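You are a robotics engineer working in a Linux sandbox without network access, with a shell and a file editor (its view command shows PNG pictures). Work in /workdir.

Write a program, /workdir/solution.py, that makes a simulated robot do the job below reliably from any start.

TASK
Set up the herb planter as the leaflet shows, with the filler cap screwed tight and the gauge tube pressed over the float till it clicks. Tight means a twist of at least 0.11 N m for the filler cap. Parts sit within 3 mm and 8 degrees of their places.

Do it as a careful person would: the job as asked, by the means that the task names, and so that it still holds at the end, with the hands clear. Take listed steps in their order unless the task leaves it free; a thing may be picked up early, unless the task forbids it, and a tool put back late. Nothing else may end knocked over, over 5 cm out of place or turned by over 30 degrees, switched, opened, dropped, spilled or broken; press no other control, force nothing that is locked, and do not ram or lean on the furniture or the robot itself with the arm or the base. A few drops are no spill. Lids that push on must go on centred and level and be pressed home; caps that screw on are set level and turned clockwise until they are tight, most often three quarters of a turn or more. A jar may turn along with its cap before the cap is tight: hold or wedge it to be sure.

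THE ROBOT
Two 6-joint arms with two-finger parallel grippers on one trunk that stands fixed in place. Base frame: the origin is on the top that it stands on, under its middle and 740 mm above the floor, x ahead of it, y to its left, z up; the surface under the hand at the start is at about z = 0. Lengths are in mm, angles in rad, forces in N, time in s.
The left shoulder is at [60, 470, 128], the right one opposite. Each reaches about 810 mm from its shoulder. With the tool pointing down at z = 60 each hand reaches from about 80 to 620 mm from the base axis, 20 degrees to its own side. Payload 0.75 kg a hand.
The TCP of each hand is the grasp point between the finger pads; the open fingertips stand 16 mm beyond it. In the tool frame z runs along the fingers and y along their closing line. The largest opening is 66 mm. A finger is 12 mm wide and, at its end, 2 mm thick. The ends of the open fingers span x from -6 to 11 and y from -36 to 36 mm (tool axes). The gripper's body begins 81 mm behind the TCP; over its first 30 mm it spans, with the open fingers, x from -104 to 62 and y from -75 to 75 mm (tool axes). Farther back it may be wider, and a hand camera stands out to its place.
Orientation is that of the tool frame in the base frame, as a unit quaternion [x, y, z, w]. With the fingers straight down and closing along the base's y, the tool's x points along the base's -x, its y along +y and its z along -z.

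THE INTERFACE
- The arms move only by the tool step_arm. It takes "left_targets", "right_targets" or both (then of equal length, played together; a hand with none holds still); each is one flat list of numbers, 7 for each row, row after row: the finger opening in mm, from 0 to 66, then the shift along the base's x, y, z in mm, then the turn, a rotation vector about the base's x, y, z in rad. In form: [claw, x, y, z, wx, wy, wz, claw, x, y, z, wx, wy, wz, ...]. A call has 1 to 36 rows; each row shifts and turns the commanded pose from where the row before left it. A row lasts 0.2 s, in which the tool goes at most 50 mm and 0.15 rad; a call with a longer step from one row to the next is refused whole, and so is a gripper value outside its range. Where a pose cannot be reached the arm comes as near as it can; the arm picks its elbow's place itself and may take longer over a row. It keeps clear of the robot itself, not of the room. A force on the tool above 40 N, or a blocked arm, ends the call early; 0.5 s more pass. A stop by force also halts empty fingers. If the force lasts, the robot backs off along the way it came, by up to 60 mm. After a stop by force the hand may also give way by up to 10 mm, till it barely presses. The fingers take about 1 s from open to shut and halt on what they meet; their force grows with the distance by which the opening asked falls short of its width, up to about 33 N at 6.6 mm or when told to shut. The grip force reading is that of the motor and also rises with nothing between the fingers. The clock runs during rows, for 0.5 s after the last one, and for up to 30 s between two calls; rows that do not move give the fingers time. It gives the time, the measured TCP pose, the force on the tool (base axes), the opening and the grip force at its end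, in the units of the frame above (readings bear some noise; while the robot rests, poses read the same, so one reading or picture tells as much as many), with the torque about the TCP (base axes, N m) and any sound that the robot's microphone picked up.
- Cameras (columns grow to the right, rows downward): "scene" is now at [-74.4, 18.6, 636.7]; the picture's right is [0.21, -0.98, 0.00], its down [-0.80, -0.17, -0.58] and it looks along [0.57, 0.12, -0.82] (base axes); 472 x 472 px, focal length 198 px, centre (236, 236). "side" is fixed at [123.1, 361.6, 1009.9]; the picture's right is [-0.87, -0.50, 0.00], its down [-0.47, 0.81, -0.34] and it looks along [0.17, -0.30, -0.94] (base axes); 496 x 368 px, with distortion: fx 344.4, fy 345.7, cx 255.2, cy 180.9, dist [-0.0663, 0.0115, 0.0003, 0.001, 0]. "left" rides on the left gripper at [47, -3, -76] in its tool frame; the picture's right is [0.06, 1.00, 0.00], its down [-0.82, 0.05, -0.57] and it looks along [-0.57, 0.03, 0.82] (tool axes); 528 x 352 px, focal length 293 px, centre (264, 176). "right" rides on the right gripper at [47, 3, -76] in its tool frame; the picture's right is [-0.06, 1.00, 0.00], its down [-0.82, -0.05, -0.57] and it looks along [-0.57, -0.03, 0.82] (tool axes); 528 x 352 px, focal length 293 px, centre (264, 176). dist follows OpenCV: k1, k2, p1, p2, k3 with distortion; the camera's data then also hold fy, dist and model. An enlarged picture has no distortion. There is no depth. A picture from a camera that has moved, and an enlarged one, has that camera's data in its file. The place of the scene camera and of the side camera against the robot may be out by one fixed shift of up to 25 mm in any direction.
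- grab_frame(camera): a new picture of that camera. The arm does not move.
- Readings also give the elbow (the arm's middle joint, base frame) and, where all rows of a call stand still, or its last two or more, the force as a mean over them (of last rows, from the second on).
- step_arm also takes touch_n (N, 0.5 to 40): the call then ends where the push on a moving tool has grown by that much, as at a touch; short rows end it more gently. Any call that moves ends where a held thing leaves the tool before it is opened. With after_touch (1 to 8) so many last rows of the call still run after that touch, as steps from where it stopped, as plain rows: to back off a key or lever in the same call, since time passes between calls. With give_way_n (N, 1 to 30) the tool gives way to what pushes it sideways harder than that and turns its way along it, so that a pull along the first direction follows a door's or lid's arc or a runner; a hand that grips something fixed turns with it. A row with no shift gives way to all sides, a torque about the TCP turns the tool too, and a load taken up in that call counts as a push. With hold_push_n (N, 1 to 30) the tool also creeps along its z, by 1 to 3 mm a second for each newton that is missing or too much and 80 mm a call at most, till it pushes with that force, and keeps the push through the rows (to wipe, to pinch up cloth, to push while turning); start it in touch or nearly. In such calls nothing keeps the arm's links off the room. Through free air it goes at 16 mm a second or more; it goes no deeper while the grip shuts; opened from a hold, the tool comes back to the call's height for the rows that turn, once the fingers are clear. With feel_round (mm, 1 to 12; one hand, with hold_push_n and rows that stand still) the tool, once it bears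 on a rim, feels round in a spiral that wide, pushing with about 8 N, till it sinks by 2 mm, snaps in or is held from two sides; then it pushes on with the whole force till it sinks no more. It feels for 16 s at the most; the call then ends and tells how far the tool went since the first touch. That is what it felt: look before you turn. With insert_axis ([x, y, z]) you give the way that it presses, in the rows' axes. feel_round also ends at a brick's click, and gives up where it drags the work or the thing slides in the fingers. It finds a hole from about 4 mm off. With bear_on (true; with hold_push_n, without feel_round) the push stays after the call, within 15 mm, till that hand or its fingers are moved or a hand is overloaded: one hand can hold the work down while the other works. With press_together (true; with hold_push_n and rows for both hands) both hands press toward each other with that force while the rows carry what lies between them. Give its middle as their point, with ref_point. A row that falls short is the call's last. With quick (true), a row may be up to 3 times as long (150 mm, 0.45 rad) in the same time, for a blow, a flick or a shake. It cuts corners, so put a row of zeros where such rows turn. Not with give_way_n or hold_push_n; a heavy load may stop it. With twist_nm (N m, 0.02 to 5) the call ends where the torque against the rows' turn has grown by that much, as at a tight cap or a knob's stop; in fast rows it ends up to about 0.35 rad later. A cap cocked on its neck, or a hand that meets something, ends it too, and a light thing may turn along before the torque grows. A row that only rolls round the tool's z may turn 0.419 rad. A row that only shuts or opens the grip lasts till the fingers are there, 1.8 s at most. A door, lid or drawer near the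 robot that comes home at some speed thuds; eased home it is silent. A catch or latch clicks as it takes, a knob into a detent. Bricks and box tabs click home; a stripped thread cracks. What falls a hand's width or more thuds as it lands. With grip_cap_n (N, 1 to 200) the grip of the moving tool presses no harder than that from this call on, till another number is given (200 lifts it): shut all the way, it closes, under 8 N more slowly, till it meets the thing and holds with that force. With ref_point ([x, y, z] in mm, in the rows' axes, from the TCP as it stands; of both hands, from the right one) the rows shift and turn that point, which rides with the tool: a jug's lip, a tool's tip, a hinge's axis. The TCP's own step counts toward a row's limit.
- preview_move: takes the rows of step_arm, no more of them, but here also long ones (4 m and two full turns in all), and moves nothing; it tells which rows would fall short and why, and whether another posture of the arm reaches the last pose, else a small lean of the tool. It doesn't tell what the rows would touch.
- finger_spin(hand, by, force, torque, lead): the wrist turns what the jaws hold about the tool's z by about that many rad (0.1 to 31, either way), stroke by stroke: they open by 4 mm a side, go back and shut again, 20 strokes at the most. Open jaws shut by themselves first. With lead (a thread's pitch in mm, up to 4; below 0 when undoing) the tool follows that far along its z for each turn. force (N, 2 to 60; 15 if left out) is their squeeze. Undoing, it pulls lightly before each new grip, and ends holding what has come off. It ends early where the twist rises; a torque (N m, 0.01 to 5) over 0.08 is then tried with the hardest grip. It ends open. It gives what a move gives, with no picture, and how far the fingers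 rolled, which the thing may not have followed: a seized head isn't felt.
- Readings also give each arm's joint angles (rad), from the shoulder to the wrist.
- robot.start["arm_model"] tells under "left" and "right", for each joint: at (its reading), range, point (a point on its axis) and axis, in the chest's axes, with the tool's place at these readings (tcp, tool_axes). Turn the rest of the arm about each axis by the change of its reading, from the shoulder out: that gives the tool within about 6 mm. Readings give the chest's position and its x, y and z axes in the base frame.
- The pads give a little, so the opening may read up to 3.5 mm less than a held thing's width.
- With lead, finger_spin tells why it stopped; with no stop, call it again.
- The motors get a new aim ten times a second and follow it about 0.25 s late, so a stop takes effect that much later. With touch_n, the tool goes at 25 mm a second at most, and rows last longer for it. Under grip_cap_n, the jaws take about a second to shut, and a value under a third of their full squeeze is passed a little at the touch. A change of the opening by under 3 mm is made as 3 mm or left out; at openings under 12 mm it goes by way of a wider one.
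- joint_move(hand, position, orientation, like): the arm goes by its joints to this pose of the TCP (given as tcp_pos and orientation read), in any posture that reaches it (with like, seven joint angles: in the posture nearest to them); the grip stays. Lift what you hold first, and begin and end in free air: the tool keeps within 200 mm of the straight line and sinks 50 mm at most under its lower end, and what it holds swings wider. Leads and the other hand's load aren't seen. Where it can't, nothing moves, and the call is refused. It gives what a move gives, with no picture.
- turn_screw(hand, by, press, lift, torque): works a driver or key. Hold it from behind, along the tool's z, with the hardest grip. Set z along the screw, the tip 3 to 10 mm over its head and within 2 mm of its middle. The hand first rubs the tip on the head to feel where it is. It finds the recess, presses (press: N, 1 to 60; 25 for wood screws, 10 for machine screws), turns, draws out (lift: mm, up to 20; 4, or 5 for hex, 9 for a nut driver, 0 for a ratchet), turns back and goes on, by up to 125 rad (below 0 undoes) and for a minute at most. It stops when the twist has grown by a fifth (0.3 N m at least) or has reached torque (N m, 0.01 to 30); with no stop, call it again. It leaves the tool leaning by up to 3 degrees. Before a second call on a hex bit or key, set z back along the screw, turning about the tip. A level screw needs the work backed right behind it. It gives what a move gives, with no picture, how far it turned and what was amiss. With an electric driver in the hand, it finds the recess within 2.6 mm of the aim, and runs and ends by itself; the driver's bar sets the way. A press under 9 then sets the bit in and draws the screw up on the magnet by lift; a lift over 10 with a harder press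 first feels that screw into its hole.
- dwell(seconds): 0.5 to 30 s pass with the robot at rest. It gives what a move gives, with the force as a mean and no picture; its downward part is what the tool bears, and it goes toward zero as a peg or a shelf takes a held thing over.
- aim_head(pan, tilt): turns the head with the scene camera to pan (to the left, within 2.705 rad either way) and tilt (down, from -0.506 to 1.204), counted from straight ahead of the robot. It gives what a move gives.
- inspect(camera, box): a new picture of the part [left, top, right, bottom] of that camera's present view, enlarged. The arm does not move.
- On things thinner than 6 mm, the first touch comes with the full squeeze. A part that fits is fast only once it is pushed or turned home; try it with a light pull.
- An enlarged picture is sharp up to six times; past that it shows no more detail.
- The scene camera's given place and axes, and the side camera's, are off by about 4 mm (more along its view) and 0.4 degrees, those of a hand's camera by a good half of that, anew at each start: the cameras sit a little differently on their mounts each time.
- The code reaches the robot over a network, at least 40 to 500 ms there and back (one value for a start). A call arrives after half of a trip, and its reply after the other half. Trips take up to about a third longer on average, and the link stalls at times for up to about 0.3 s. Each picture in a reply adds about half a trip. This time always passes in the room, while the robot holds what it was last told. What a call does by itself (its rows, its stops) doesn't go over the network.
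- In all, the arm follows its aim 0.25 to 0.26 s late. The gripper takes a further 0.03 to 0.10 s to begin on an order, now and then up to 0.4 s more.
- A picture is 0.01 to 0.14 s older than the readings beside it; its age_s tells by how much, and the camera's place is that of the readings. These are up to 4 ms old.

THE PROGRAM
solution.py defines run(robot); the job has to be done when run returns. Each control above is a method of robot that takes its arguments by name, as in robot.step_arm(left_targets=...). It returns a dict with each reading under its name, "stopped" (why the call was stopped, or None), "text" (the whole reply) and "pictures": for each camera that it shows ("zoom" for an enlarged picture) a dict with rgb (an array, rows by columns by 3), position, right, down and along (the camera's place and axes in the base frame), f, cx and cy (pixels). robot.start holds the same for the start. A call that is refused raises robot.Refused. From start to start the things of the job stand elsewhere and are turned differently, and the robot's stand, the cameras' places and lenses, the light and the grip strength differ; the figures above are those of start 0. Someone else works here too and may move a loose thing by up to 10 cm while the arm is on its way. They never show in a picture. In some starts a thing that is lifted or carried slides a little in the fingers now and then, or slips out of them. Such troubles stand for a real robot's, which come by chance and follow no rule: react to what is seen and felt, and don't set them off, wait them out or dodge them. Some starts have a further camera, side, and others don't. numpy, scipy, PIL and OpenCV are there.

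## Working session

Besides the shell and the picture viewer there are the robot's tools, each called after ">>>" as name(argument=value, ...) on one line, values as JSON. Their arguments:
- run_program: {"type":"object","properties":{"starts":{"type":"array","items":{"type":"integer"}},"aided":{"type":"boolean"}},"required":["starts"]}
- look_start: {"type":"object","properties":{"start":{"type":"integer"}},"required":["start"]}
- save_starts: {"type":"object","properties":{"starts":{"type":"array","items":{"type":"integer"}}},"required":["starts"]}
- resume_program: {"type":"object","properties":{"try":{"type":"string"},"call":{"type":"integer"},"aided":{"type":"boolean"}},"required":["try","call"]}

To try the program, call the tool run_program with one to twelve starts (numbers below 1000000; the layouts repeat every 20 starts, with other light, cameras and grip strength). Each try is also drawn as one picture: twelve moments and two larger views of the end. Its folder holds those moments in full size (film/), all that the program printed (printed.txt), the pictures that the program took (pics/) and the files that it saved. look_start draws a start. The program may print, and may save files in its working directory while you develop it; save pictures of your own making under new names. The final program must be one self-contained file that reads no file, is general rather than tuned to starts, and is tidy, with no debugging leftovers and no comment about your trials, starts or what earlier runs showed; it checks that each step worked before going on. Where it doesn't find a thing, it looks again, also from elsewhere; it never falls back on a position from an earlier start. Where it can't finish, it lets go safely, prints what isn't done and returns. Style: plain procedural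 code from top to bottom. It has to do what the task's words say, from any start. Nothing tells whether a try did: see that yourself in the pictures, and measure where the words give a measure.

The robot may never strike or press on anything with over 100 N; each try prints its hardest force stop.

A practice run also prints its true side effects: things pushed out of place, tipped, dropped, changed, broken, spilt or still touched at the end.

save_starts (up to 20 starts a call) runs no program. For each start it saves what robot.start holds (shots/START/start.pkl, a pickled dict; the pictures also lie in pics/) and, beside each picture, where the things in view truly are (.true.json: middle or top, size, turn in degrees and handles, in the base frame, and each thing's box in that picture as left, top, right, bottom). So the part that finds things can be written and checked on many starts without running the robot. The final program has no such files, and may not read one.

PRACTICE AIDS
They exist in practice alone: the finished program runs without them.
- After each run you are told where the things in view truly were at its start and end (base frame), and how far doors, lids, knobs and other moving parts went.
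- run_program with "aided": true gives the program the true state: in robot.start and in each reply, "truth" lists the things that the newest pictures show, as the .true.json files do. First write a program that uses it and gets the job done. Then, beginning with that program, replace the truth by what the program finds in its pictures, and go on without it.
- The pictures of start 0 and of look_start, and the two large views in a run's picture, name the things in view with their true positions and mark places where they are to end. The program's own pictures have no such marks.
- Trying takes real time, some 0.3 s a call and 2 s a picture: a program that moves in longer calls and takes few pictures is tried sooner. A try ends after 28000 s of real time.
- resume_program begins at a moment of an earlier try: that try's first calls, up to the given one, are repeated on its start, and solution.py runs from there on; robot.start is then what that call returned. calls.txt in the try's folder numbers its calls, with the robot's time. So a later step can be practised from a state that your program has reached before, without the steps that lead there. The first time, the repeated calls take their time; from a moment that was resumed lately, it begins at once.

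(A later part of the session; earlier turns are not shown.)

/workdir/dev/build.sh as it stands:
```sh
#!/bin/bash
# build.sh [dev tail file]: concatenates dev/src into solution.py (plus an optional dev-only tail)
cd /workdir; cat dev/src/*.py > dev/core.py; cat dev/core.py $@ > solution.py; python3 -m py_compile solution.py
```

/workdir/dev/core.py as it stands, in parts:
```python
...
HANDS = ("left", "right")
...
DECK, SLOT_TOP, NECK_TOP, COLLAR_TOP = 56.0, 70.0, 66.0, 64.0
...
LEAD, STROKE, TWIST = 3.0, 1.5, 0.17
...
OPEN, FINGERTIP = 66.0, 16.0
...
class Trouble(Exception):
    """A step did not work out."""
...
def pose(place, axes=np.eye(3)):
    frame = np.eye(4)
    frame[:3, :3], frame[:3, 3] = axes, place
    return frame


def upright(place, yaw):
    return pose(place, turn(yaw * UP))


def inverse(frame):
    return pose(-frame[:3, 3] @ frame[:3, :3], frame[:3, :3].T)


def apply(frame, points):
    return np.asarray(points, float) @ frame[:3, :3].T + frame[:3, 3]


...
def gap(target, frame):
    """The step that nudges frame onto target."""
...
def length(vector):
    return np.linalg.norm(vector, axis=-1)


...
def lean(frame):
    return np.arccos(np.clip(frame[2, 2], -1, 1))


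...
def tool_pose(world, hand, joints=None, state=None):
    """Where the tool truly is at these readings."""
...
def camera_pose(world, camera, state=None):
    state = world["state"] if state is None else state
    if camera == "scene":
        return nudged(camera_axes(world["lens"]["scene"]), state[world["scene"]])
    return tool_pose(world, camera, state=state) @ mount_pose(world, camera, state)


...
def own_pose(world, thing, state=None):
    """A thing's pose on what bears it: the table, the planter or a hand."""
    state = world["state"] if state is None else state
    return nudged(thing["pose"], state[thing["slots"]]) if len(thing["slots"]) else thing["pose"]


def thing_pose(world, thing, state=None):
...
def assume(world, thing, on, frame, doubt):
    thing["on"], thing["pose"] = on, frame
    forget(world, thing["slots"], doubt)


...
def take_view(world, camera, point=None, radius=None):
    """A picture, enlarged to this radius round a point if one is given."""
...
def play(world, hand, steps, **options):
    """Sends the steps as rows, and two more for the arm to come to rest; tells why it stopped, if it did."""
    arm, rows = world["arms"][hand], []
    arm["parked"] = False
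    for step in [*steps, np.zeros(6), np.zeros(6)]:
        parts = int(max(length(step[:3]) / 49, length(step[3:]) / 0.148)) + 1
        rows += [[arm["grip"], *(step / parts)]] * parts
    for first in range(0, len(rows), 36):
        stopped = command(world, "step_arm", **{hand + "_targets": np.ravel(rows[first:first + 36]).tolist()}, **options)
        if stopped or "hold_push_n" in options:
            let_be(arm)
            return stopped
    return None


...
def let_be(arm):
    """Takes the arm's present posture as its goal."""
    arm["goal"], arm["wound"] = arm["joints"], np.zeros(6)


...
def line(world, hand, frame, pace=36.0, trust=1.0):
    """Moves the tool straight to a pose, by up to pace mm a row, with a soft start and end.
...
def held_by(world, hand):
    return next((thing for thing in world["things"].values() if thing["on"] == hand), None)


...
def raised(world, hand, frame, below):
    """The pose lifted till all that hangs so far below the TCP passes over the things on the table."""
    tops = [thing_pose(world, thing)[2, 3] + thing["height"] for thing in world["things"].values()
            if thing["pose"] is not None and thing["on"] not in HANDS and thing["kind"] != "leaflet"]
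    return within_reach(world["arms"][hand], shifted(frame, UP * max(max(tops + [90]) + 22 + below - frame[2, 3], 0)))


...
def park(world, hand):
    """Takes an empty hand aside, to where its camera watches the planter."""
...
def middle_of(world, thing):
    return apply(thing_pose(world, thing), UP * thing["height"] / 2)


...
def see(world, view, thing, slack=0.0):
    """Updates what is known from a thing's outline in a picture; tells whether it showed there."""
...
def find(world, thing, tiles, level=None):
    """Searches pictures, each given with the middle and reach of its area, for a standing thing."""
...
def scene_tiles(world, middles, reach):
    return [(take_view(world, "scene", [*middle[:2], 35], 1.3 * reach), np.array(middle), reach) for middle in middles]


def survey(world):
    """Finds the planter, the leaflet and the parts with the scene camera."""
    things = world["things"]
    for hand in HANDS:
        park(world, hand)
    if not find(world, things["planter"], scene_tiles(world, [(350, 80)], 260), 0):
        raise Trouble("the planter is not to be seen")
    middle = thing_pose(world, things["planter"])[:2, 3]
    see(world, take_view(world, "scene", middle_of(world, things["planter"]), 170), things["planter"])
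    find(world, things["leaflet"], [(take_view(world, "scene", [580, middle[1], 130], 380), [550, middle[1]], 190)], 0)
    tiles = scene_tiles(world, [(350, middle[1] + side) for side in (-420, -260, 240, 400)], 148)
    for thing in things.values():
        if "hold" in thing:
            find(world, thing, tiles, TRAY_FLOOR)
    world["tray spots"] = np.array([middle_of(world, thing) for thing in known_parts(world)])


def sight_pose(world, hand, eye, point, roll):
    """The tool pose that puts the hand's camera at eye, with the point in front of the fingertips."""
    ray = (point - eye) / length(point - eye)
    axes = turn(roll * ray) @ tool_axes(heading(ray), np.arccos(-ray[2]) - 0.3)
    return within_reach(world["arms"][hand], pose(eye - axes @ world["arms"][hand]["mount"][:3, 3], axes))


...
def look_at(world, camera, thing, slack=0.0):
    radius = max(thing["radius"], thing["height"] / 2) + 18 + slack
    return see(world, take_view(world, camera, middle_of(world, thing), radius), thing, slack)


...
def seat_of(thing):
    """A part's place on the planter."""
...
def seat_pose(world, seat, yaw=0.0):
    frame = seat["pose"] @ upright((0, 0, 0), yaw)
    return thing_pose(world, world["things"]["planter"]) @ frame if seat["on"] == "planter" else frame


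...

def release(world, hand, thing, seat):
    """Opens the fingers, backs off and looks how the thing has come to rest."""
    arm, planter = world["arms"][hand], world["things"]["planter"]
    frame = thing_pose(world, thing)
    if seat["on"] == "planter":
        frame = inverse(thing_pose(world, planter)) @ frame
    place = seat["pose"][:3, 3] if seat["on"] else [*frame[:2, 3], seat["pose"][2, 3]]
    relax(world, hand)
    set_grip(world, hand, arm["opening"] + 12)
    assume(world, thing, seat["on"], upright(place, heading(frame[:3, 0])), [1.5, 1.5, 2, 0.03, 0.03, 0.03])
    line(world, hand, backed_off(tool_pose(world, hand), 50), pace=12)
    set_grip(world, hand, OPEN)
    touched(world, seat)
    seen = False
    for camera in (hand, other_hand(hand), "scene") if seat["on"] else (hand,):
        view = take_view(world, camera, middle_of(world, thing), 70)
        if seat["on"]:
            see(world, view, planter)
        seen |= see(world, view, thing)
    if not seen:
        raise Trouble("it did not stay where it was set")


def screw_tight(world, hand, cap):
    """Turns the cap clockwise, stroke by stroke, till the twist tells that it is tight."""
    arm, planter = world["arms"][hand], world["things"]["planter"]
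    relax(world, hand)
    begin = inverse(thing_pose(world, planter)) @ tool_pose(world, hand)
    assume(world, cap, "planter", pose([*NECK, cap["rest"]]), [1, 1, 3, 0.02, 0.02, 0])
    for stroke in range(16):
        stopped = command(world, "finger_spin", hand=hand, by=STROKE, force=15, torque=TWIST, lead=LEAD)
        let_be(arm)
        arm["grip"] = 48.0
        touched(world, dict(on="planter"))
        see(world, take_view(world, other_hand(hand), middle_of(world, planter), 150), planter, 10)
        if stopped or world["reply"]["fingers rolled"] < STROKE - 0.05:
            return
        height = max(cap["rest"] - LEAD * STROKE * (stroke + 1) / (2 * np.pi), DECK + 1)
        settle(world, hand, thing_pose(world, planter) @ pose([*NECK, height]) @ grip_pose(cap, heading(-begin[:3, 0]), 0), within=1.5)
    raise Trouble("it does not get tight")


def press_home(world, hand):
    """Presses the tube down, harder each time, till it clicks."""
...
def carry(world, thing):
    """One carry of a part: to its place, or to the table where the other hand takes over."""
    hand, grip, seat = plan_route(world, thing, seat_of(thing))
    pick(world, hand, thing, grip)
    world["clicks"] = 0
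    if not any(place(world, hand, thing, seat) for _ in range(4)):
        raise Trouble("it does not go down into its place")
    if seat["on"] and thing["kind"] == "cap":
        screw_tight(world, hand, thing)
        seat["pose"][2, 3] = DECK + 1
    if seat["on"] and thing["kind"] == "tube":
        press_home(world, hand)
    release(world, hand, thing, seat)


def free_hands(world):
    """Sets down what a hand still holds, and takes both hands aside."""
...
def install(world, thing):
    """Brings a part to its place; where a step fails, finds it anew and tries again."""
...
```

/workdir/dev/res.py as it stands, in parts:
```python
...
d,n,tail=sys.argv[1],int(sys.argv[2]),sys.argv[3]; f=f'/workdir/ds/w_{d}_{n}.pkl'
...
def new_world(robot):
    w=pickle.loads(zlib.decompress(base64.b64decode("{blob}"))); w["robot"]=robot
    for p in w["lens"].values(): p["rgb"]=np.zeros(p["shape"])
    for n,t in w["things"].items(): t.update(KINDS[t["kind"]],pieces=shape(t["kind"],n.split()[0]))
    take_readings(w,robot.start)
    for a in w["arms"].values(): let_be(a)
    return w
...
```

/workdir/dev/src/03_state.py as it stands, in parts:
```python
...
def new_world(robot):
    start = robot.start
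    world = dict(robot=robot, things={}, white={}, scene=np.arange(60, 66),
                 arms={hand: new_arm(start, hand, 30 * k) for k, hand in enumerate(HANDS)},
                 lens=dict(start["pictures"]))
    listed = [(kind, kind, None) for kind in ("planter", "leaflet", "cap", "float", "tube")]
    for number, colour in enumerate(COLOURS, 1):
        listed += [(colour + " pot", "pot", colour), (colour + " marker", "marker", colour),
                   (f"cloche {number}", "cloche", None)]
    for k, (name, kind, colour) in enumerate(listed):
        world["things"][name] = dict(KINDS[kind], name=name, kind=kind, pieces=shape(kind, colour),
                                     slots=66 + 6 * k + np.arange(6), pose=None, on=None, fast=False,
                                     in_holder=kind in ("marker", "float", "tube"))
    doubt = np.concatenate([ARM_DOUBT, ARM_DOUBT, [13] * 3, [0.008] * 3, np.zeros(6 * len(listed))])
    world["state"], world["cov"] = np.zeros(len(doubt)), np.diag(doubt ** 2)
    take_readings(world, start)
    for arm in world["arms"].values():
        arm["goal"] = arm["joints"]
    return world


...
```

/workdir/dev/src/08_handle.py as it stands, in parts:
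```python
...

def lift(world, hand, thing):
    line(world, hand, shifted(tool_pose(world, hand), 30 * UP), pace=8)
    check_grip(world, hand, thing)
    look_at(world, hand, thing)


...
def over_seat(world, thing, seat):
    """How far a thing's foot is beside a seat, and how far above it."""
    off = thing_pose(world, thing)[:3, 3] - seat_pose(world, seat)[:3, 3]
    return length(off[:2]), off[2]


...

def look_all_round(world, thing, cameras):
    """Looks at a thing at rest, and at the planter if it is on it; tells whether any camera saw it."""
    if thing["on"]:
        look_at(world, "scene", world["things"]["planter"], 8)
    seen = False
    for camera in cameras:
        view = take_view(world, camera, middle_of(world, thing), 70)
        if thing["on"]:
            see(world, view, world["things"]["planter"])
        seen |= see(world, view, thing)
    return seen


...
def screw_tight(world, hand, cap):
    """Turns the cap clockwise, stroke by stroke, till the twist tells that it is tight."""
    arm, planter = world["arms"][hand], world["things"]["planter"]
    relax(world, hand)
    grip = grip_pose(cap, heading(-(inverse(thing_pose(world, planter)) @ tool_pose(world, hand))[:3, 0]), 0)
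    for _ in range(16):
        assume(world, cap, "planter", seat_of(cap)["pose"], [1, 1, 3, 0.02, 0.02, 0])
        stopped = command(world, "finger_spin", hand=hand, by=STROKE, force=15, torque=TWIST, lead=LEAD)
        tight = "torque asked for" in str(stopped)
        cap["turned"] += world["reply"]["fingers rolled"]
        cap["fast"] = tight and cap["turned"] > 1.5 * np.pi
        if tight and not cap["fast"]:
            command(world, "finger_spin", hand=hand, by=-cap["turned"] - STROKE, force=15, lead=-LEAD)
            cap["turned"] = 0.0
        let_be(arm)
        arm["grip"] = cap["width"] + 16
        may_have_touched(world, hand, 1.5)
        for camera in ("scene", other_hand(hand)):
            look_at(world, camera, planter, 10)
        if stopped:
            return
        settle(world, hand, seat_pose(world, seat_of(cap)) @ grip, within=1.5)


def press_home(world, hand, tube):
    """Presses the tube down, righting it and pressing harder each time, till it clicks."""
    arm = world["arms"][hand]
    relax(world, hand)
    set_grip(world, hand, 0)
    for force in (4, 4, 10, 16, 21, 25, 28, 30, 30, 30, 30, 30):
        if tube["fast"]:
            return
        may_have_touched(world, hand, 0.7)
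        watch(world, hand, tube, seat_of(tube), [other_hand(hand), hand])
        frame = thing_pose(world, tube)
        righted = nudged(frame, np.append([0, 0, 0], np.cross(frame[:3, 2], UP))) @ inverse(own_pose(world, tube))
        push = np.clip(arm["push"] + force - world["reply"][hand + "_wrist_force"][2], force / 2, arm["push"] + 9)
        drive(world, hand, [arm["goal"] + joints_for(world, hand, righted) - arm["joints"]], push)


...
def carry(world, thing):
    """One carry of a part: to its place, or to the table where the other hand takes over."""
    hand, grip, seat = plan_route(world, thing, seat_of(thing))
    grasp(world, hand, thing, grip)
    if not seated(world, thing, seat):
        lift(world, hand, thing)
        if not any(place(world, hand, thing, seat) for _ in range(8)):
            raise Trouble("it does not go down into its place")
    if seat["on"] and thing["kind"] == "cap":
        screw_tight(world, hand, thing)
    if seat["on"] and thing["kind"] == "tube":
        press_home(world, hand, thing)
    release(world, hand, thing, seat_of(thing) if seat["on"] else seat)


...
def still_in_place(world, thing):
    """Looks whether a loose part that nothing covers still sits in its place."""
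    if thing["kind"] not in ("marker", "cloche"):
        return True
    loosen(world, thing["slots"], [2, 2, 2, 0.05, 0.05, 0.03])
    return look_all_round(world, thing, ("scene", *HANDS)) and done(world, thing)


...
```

```bash
cd /workdir && cat > dev/ed.py <<'EOF'
def sub(f,a,b,n=1):
    import glob; p=glob.glob('/workdir/dev/src/%02d_*.py'%f)[0]; s=open(p).read(); assert s.count(a)>=1,(f,a); open(p,'w').write(s.replace(a,b) if n==0 else s.replace(a,b,n))
def func(f,name,text):
    """replaces a top-level function (text may be empty)"""
    import glob,re; p=glob.glob('/workdir/dev/src/%02d_*.py'%f)[0]; s=open(p).read()
    a=s.index('def %s('%name); m=re.search(r'\n\n\n(?=\S|\Z)|\n\Z',s[a:]); b=a+m.end()
    open(p,'w').write(s[:a]+(text.strip('\n')+m.group() if text else '')+s[b:])
EOF
cd dev && python3 - <<'EOF'
from ed import *
sub(1,'BAYS =','''STEPS = ("cap", "orange pot", "blue pot", "yellow pot", "orange marker", "blue marker", "yellow marker",
         "cloche 1", "cloche 2", "cloche 3", "float", "tube")
BAYS =''')
sub(3,'fast=False,','fast=False, turned=0.0,')
func(5,'travel','''
def aloft(world, hand, frame):
    load = held_by(world, hand)
    return raised(world, hand, frame, length(own_pose(world, load)[:3, 3]) if load else FINGERTIP)


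def travel(world, hand, frame):
    """Moves up, across and down to a pose."""
    for stop in (aloft(world, hand, tool_pose(world, hand)), aloft(world, hand, frame), frame):
        if length(gap(stop, tool_pose(world, hand)) * [1, 1, 1, 100, 100, 100]) > 8:
            line(world, hand, stop)
''')
sub(8,'''def lift(world, hand, thing):
''','''def lift(world, hand, thing):
    thing["turned"] = 0.0
''')
sub(8,'def screw_tight(world, hand, cap):','def screw_tight(world, hand, cap, seat):')
sub(8,'''    for _ in range(16):
        assume(world, cap, "planter", seat_of(cap)["pose"], [1, 1, 3, 0.02, 0.02, 0])
''','''    assume(world, cap, "planter", seat["pose"], [1, 1, 3, 0.02, 0.02, 0])
    for _ in range(16):
''')
sub(8,'''        let_be(arm)
        arm["grip"] = cap''','''        seat["pose"][2, 3] = max(cap["rest"] - LEAD * cap["turned"] / (2 * np.pi), DECK + 1)
        let_be(arm)
        arm["grip"] = cap''')
sub(8,'seat_pose(world, seat_of(cap)) @ grip','seat_pose(world, seat) @ grip')
sub(8,'screw_tight(world, hand, thing)','screw_tight(world, hand, thing, seat)')
sub(8,'press_home(world, hand, thing)','press_home(world, hand, thing, seat)')
sub(8,'def press_home(world, hand, tube):','def press_home(world, hand, tube, seat):')
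sub(8,'tube, seat_of(tube), [','tube, seat, [')
sub(8,'release(world, hand, thing, seat_of(thing) if seat["on"] else seat)','release(world, hand, thing, seat)')
func(8,'look_all_round','')
sub(6,'''        raise Trouble("the planter is not to be seen")
''','''        search(world, things["planter"])
''')
func(6,'search','''
def look_all_round(world, thing, cameras=("scene", *HANDS)):
    """Looks at a thing at rest, and at the planter if it is on it; tells how many cameras saw it."""
    if thing["on"]:
        look_at(world, "scene", world["things"]["planter"], 8)
    seen = 0
    for camera in cameras:
        view = take_view(world, camera, middle_of(world, thing), 70)
        if thing["on"]:
            see(world, view, world["things"]["planter"])
        seen += see(world, view, thing)
    return seen


def search(world, thing):
    """Looks for a thing anew: at its place, over the table with the scene camera, then with the hands."""
    level, reach = (0, 260) if thing["kind"] == "planter" else (None, 148)
    last = np.array([350, 80]) if thing["pose"] is None else middle_of(world, thing)[:2]
    areas = sorted(((x, y) for y in (450, 225, 0, -225, -400) for x in (230, 450)), key=lambda area: length(last - area))
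    free = [hand for hand in HANDS if not held_by(world, hand)]
    for hand in free:
        park(world, hand)
    if thing["kind"] != "planter":
        assume(world, thing, "planter", seat_of(thing)["pose"], [4, 4, 3, 0.1, 0.1, 0.05])
        if look_all_round(world, thing) > 1:
            return
        assume(world, thing, None, upright([*last, 0], 0), np.zeros(6))
    if any(find(world, thing, scene_tiles(world, middles, reach), level) for middles in ([last], areas)):
        return
    for x, y in areas:
        hand = HANDS[y < 100]
        if hand in free:
            travel(world, hand, sight_pose(world, hand, np.array([x - 60, y, 330]), np.array([x, y, 0]), 0))
            found = find(world, thing, [(take_view(world, hand), np.array([x, y]), reach)], level)
            park(world, hand)
            if found:
                return
    raise Trouble(f"the {thing['name']} is not to be seen")
''')
sub(8,'look_all_round(world, thing, ("scene", *HANDS)) and','look_all_round(world, thing) > 0 and')
EOF
cat > log.py <<'EOF'


# ---- dev only: logging
import pickle, traceback
class Logger:
    def __init__(s, robot):
        s.robot, s.start, s.Refused, s.log, s.truth = robot, robot.start, robot.Refused, [], []
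    def __getattr__(s, name):
        def call(**k):
            try:
                r = getattr(s.robot, name)(**k)
            except s.robot.Refused as e:
                s.log.append((name, k, str(e))); note("\n%d REFUSED %s" % (len(s.log), e)); raise
            s.log.append((name, k, dict(r, pictures={c: {a: b for a, b in p.items() if a != "rgb"} for c, p in r.get("pictures", {}).items()})))
            s.truth = r.get("truth") or s.truth
            if "camera" in k: note("\n%d %s:" % (len(s.log), k["camera"][0]))
            elif r.get("heard") or r.get("stopped") or "feel_round" in k: note("\n%d !! %s %s %s" % (len(s.log), "feel" * ("feel_round" in k), r.get("heard") or "", (r.get("stopped") or "")[:70]))
            return r
        return call
TRACE = []
note = TRACE.append
LOG = []
FITS = []
def wrap_dev():
    g = globals(); osee, ofit, oseated, oprint = see, fit_outline, seated, print
    def fit2(*a, **k): FITS.append(ofit(*a, **k)); return FITS[-1]
    def see2(w, v, t, *a, **k):
        FITS.clear(); f0 = inverse(camera_pose(w, v["camera"])) @ thing_pose(w, t); ok = osee(w, v, t, *a, **k); P = thing_pose(w, t); f1 = inverse(camera_pose(w, v["camera"])) @ P
        if any(FITS) or t["on"]:
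            note(" %s%s %s %.1f" % ("" if ok else "NO ", t["name"].replace(" marker", "M").replace(" pot", "P").replace("planter", "pl"), "/".join("-" if f is None else "%.2f s%.0f" % (f["support"], f.get("surprise", -1)) for f in FITS), length(f1[:3, 3] - f0[:3, 3])))
            if "hold" in t and ok:
                note(" z%.1f l%.1f" % (P[2, 3], np.degrees(lean(P))))
                loc = apply(inverse(thing_pose(w, w["things"]["planter"])), P[:3, 3]) - seat_of(t)["pose"][:3, 3]
                if length(loc[:2]) < 50: note(" at(%.1f %.1f)" % tuple(loc[:2]))
                c = [x for x in LOG[0].truth if x["name"].endswith(t["kind"])]; m = middle_of(w, t)
                if c: x = min(c, key=lambda x: length(m - x["centre"])); note(" err(%.0f %.0f %.0f) t%s" % (*(m - x["centre"]), x.get("tilt")))
            note(" |")
        return ok
    def seated2(w, t, seat):
        ok = oseated(w, t, seat); o = over_seat(w, t, seat)
        if o[0] < 40: note("\n%d == %s %s %s beside %.1f above %.1f lean %.1f" % (len(LOG[0].log), t["name"], t["on"], "IN" if ok else "OUT", *o, np.degrees(lean(thing_pose(w, t)))))
        return ok
    def tag(name):
        f = g[name]
        def call(w, *a):
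            note("\n%d ## %s %s" % (len(LOG[0].log), name, " ".join(x if isinstance(x, str) else x.get("name", str(x.get("on"))) for x in a if isinstance(x, (str, dict))))); return f(w, *a)
        g[name] = call
    def print2(*a): note("\n%d >> %s" % (len(LOG[0].log), " ".join(map(str, a)))); oprint(*a)
    g.update(fit_outline=fit2, see=see2, seated=seated2, print=print2)
    for name in ("grasp", "place", "release", "search", "press_home", "screw_tight"): tag(name)
job = run
def run(robot):
    L = Logger(robot); LOG.append(L); wrap_dev()
    try:
        job(L)
    except Exception:
        print(traceback.format_exc())
    open("trace.txt", "w").write("".join(TRACE) + "\n")
    pickle.dump(dict(start=robot.start, log=L.log), open("log.pkl", "wb"))
EOF
cd /workdir; sed -i 's/t.update(KINDS\[t\["kind"\]\],pieces/t.setdefault("fast",False); t.setdefault("turned",0.); t.update(KINDS[t["kind"]],pieces/' dev/res.py
cat > dev/t5.py <<'EOF'
def go(world):
    tube = world["things"]["tube"]; hand = tube["on"]; seat = seat_of(tube)
    press_home(world, hand, tube, seat)
    release(world, hand, tube, seat)
    free_hands(world)
    for name in STEPS:
        if not still_in_place(world, world["things"][name]):
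            print("redo", name); install(world, world["things"][name])
    free_hands(world)
EOF
python3 dev/res.py 14_9 532 dev/t5.py; python3 -m pyflakes dev/core.py 2>&1 | head
```

```text
python3.13: No module named pyflakes
```

>>> resume_program(try="014_start9", call=532, aided=true)

```text
start 9: the program ran to its end; ended at 842 s after 102 calls; force stops 0; side effects: none; picture: runs/017_start9/film.png
truly, at the start (base frame, mm): herb planter middle [381.0, 84.0, 35.0], turned -92.0 degrees; orange basil pot middle [364.0, 366.0, 35.0], turned -92.0 degrees; orange basil marker middle [282.0, 464.0, 45.0], turned -92.0 degrees; small cloche middle [449.0, -160.0, 37.0], turned -92.0 degrees; blue parsley pot middle [279.0, 369.0, 35.0], turned -92.0 degrees; blue parsley marker middle [452.0, 459.0, 45.0], turned -92.0 degrees; small cloche middle [364.0, -158.0, 37.0], turned -92.0 degrees; yellow chives pot middle [449.0, 364.0, 35.0], turned -92.0 degrees; yellow chives marker middle [367.0, 461.0, 45.0], turned -92.0 degrees; small cloche middle [279.0, -156.0, 37.0], turned -92.0 degrees; red-tipped float middle [361.0, -253.0, 35.0], turned -92.0 degrees; gauge tube middle [446.0, -255.0, 38.0], turned -92.0 degrees; filler cap middle [277.0, -251.0, 13.0], turned -92.0 degrees; grey parts tray middle [363.0, -198.0, 8.0], turned -92.0 degrees; grey parts tray middle [366.0, 406.0, 10.0], turned -92.0 degrees; planter leaflet middle [635.0, 19.0, 133.0], turned -89.0 degrees
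truly, at the end (base frame, mm): herb planter middle [370.0, 82.0, 35.0], turned -96.0 degrees; orange basil pot middle [365.0, 189.0, 52.0], turned -98.0 degrees; orange basil marker middle [418.0, 183.0, 96.0], turned -96.0 degrees; small cloche middle [352.0, 50.0, 88.0], turned -41.0 degrees; blue parsley pot middle [357.0, 118.0, 52.0], turned -100.0 degrees; blue parsley marker middle [410.0, 114.0, 96.0], turned -96.0 degrees; small cloche middle [357.0, 118.0, 88.0], turned -41.0 degrees; yellow chives pot middle [351.0, 50.0, 52.0], turned -100.0 degrees; yellow chives marker middle [403.0, 44.0, 96.0], turned -96.0 degrees; small cloche middle [365.0, 188.0, 88.0], turned -92.0 degrees; red-tipped float middle [387.0, -30.0, 74.0], turned -80.0 degrees; gauge tube middle [387.0, -30.0, 89.0], turned -81.0 degrees; filler cap middle [333.0, -24.0, 65.0], turned -37.0 degrees; grey parts tray middle [364.0, 406.0, 10.0], turned -91.0 degrees; grey parts tray middle [363.0, -198.0, 8.0], turned -92.0 degrees
redo cloche 1
```

```bash
cd /workdir && cut -c1-130 runs/017_start9/trace.txt | grep -v "^[0-9]* [slr]: pl [^|]*|$"
```

```text
0 ## press_home right tube planter
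4 l: pl 0.83 s3 0.3 | tube 0.67 s6 1.3 z58.1 l3.1 at(-0.5 0.2) err(3 2 1) t3 |
5 r: pl 0.63 s6 0.6 | tube 0.73 s4 0.5 z58.2 l2.9 at(-0.9 0.3) err(3 2 1) t3 |
8 l: pl 0.87 s4 0.2 | tube 0.62 s9 1.8 z58.1 l1.3 at(-1.1 0.1) err(2 2 1) t2 |
9 r: pl 0.57 s4 0.5 | tube 0.71 s4 0.1 z58.1 l1.5 at(-1.1 0.2) err(2 2 1) t2 |
12 l: pl 0.86 s3 0.3 | tube 0.62 s5 0.8 z57.9 l0.3 at(-0.6 -0.0) err(2 2 1) t0 |
13 r: pl 0.62 s3 0.3 | tube 0.66 s4 0.4 z58.0 l0.2 at(-1.0 0.1) err(2 2 1) t0 |
16 l: pl 0.85 s3 0.3 | tube 0.60 s4 0.8 z58.0 l0.4 at(-0.2 -0.1) err(2 2 1) t0 |
17 r: pl 0.58 s4 0.5 | tube 0.66 s4 0.5 z58.0 l0.2 at(-0.8 -0.0) err(2 2 1) t0 |
20 l: pl 0.84 s2 0.2 | tube 0.62 s3 0.5 z57.8 l0.3 at(-0.1 -0.0) err(2 2 1) t0 |
21 r: pl 0.62 s14 0.9 | tube 0.69 s7 0.5 z57.7 l0.2 at(-0.6 0.1) err(2 2 1) t0 |
24 l: pl 0.85 s3 0.2 | tube 0.59 s3 0.7 z57.7 l0.3 at(0.1 0.1) err(2 1 1) t0 |
25 r: pl 0.60 s4 0.9 | tube 0.66 s3 0.3 z58.0 l0.2 at(-0.7 0.1) err(2 2 1) t0 |
26 !!  snap 
26 ## release right tube planter
32 r: pl 0.83 s5 1.0 | tube 0.82 s5 2.3 z55.6 l0.2 at(-1.5 0.5) err(3 3 -0) t0 |
33 l: pl 0.82 s1 0.1 | tube 0.66 s4 1.5 z56.8 l0.2 at(-0.9 0.0) err(2 2 1) t0 |
34 s: pl 0.93 s2 0.0 | NO tube - 0.0 |
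39 s: pl 0.86 s3 0.0 | orangeM 0.95 s0 0.5 z56.3 l0.5 at(-0.2 0.3) err(1 1 0) t0 |
40 l: pl 0.93 s0 0.0 | orangeM 0.79 s4 0.7 z55.6 l0.1 at(-0.2 0.3) err(1 1 -0) t0 |
41 r: pl 0.89 s1 0.9 | orangeM 0.93 s4 0.1 z55.6 l0.1 at(-0.2 0.3) err(1 1 -0) t0 |
41 == orange marker planter IN beside 0.4 above -0.3 lean 0.1
43 s: pl 0.88 s2 0.0 | blueM 0.97 s1 0.7 z56.6 l0.4 at(-0.3 -0.4) err(1 1 1) t0 |
44 l: pl 0.88 s1 0.0 | blueM 0.91 s6 1.1 z55.6 l0.2 at(-0.3 -0.1) err(2 1 -0) t0 |
45 r: pl 0.91 s0 0.0 | blueM 0.95 s8 0.2 z55.6 l0.3 at(-0.3 0.1) err(2 1 -0) t0 |
45 == blue marker planter IN beside 0.3 above -0.4 lean 0.3
47 s: pl 0.86 s1 0.0 | yellowM 0.97 s0 0.8 z56.8 l1.0 at(0.0 0.6) err(1 1 1) t0 |
48 l: pl 0.84 s1 0.0 | yellowM 0.79 s7 1.1 z55.7 l0.3 at(0.1 0.4) err(2 1 -0) t0 |
49 r: pl 0.89 s0 0.0 | yellowM 0.72 s5 0.2 z55.8 l0.3 at(0.1 0.3) err(2 1 -0) t0 |
49 == yellow marker planter IN beside 0.3 above -0.2 lean 0.3
51 s: pl 0.88 s3 0.0 | cloche 1 0.73 s17 5.2 z59.3 l8.9 at(-2.0 3.1) err(3 2 -2) t11 |
52 l: pl 0.92 s1 0.0 | cloche 1 0.65 s10 3.1 z61.3 l10.1 at(-1.2 0.9) err(1 1 -0) t11 |
53 r: pl 0.92 s0 0.0 | cloche 1 0.65 s4 0.4 z61.0 l10.3 at(-1.0 0.8) err(1 1 -1) t11 |
53 == cloche 1 planter OUT beside 1.3 above 5.0 lean 10.3
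53 >> redo cloche 1
53 ## search cloche 1
55 s: pl 0.90 s2 0.0 | cloche 1 0.78 s5 3.5 z57.4 l11.5 at(-2.0 2.4) err(4 2 -4) t11 |
56 l: pl 0.91 s1 0.0 | cloche 1 0.65 s5 4.0 z60.7 l11.1 at(-0.8 0.5) err(1 1 -1) t11 |
57 r: pl 0.91 s0 0.0 | cloche 1 0.68 s0 0.1 z60.7 l10.9 at(-0.8 0.5) err(1 1 -1) t11 |
57 == cloche 1 planter OUT beside 0.9 above 4.7 lean 10.9
57 ## grasp left cloche 1
59 l: cloche 1 0.72 s3 1.1 z60.7 l10.8 at(-0.6 0.4) err(1 1 -1) t11 |
61 l: cloche 1 0.82 s0 0.2 z60.7 l10.8 at(-0.7 0.4) err(1 1 -1) t11 |
63 l: cloche 1 0.73 s0 0.1 z60.7 l10.9 at(-0.7 0.4) err(1 1 -1) t11 |
64 == cloche 1 left OUT beside 0.4 above 3.6 lean 11.0
66 l: cloche 1 0.74 s2 0.7 z87.3 l10.9 at(-0.5 0.3) err(1 1 -1) t11 |
66 ## place left cloche 1 planter
72 s: pl 0.93 s2 0.0 | cloche 1 0.64 s2 1.0 z98.6 l0.0 at(0.0 0.0) err(1 1 -0) t0 |
74 r: pl 0.89 s1 0.0 | cloche 1 0.57 s1 0.1 z98.6 l0.2 at(0.0 -0.0) err(1 1 -0) t0 |
75 l: pl 0.76 s3 0.7 | cloche 1 0.61 s1 0.1 z98.5 l0.2 at(-0.2 -0.0) err(1 1 -1) t0 |
77 l: pl 0.75 s2 0.2 | cloche 1 0.65 s1 0.1 z87.9 l0.2 at(-0.0 -0.0) err(1 1 -1) t0 |
79 l: pl 0.81 s2 0.0 | cloche 1 0.61 s0 0.2 z81.9 l0.3 at(-0.1 0.1) err(1 1 -1) t0 |
83 r: pl 0.92 s3 0.2 | cloche 1 0.49 s2 0.7 z55.3 l0.2 at(-0.1 -0.2) err(1 2 -1) t0 |
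84 l: pl 0.93 s1 0.3 | cloche 1 0.63 s1 0.2 z55.3 l0.4 at(-0.2 -0.2) err(1 2 -1) t0 |
84 == cloche 1 left IN beside 0.3 above -0.6 lean 0.4
84 == cloche 1 left IN beside 0.3 above -0.6 lean 0.4
84 ## release left cloche 1 planter
90 l: pl 0.94 s2 0.5 | cloche 1 0.75 s1 0.6 z55.9 l0.3 at(0.6 0.0) err(1 1 -0) t0 |
91 r: pl 0.88 s5 0.4 | cloche 1 0.61 s3 0.5 z55.6 l0.0 at(0.7 -0.3) err(1 1 -0) t0 |
92 s: pl 0.94 s3 0.0 | cloche 1 0.80 s6 0.7 z56.1 l0.3 at(0.2 -0.3) err(1 2 0) t0 |
92 == cloche 1 planter IN beside 0.3 above 0.2 lean 0.3
94 s: pl 0.94 s2 0.0 | cloche 2 0.80 s0 0.6 z55.9 l0.7 at(1.1 -1.0) err(1 1 -0) t0 |
95 l: pl 0.91 s3 0.2 | cloche 2 0.73 s0 0.2 z55.8 l0.5 at(1.0 -0.9) err(1 1 -0) t0 |
96 r: pl 0.92 s0 0.0 | cloche 2 0.61 s1 0.2 z55.9 l0.6 at(1.1 -1.0) err(1 1 -0) t0 |
96 == cloche 2 planter IN beside 1.5 above -0.0 lean 0.6
98 s: pl 0.88 s5 0.0 | cloche 3 0.83 s1 1.4 z56.2 l0.5 at(-0.9 1.6) err(1 1 0) t0 |
99 l: pl 0.89 s2 0.1 | NO cloche 3 0.70 s-1 0.0 |
100 r: pl 0.89 s1 0.0 | cloche 3 0.79 s5 0.9 z56.9 l1.2 at(-0.9 1.0) err(1 1 1) t0 |
100 == cloche 3 planter IN beside 1.3 above 0.9 lean 1.2
```

```bash
cd /workdir; dev/build.sh dev/log.py
```

```text
(no output)
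```

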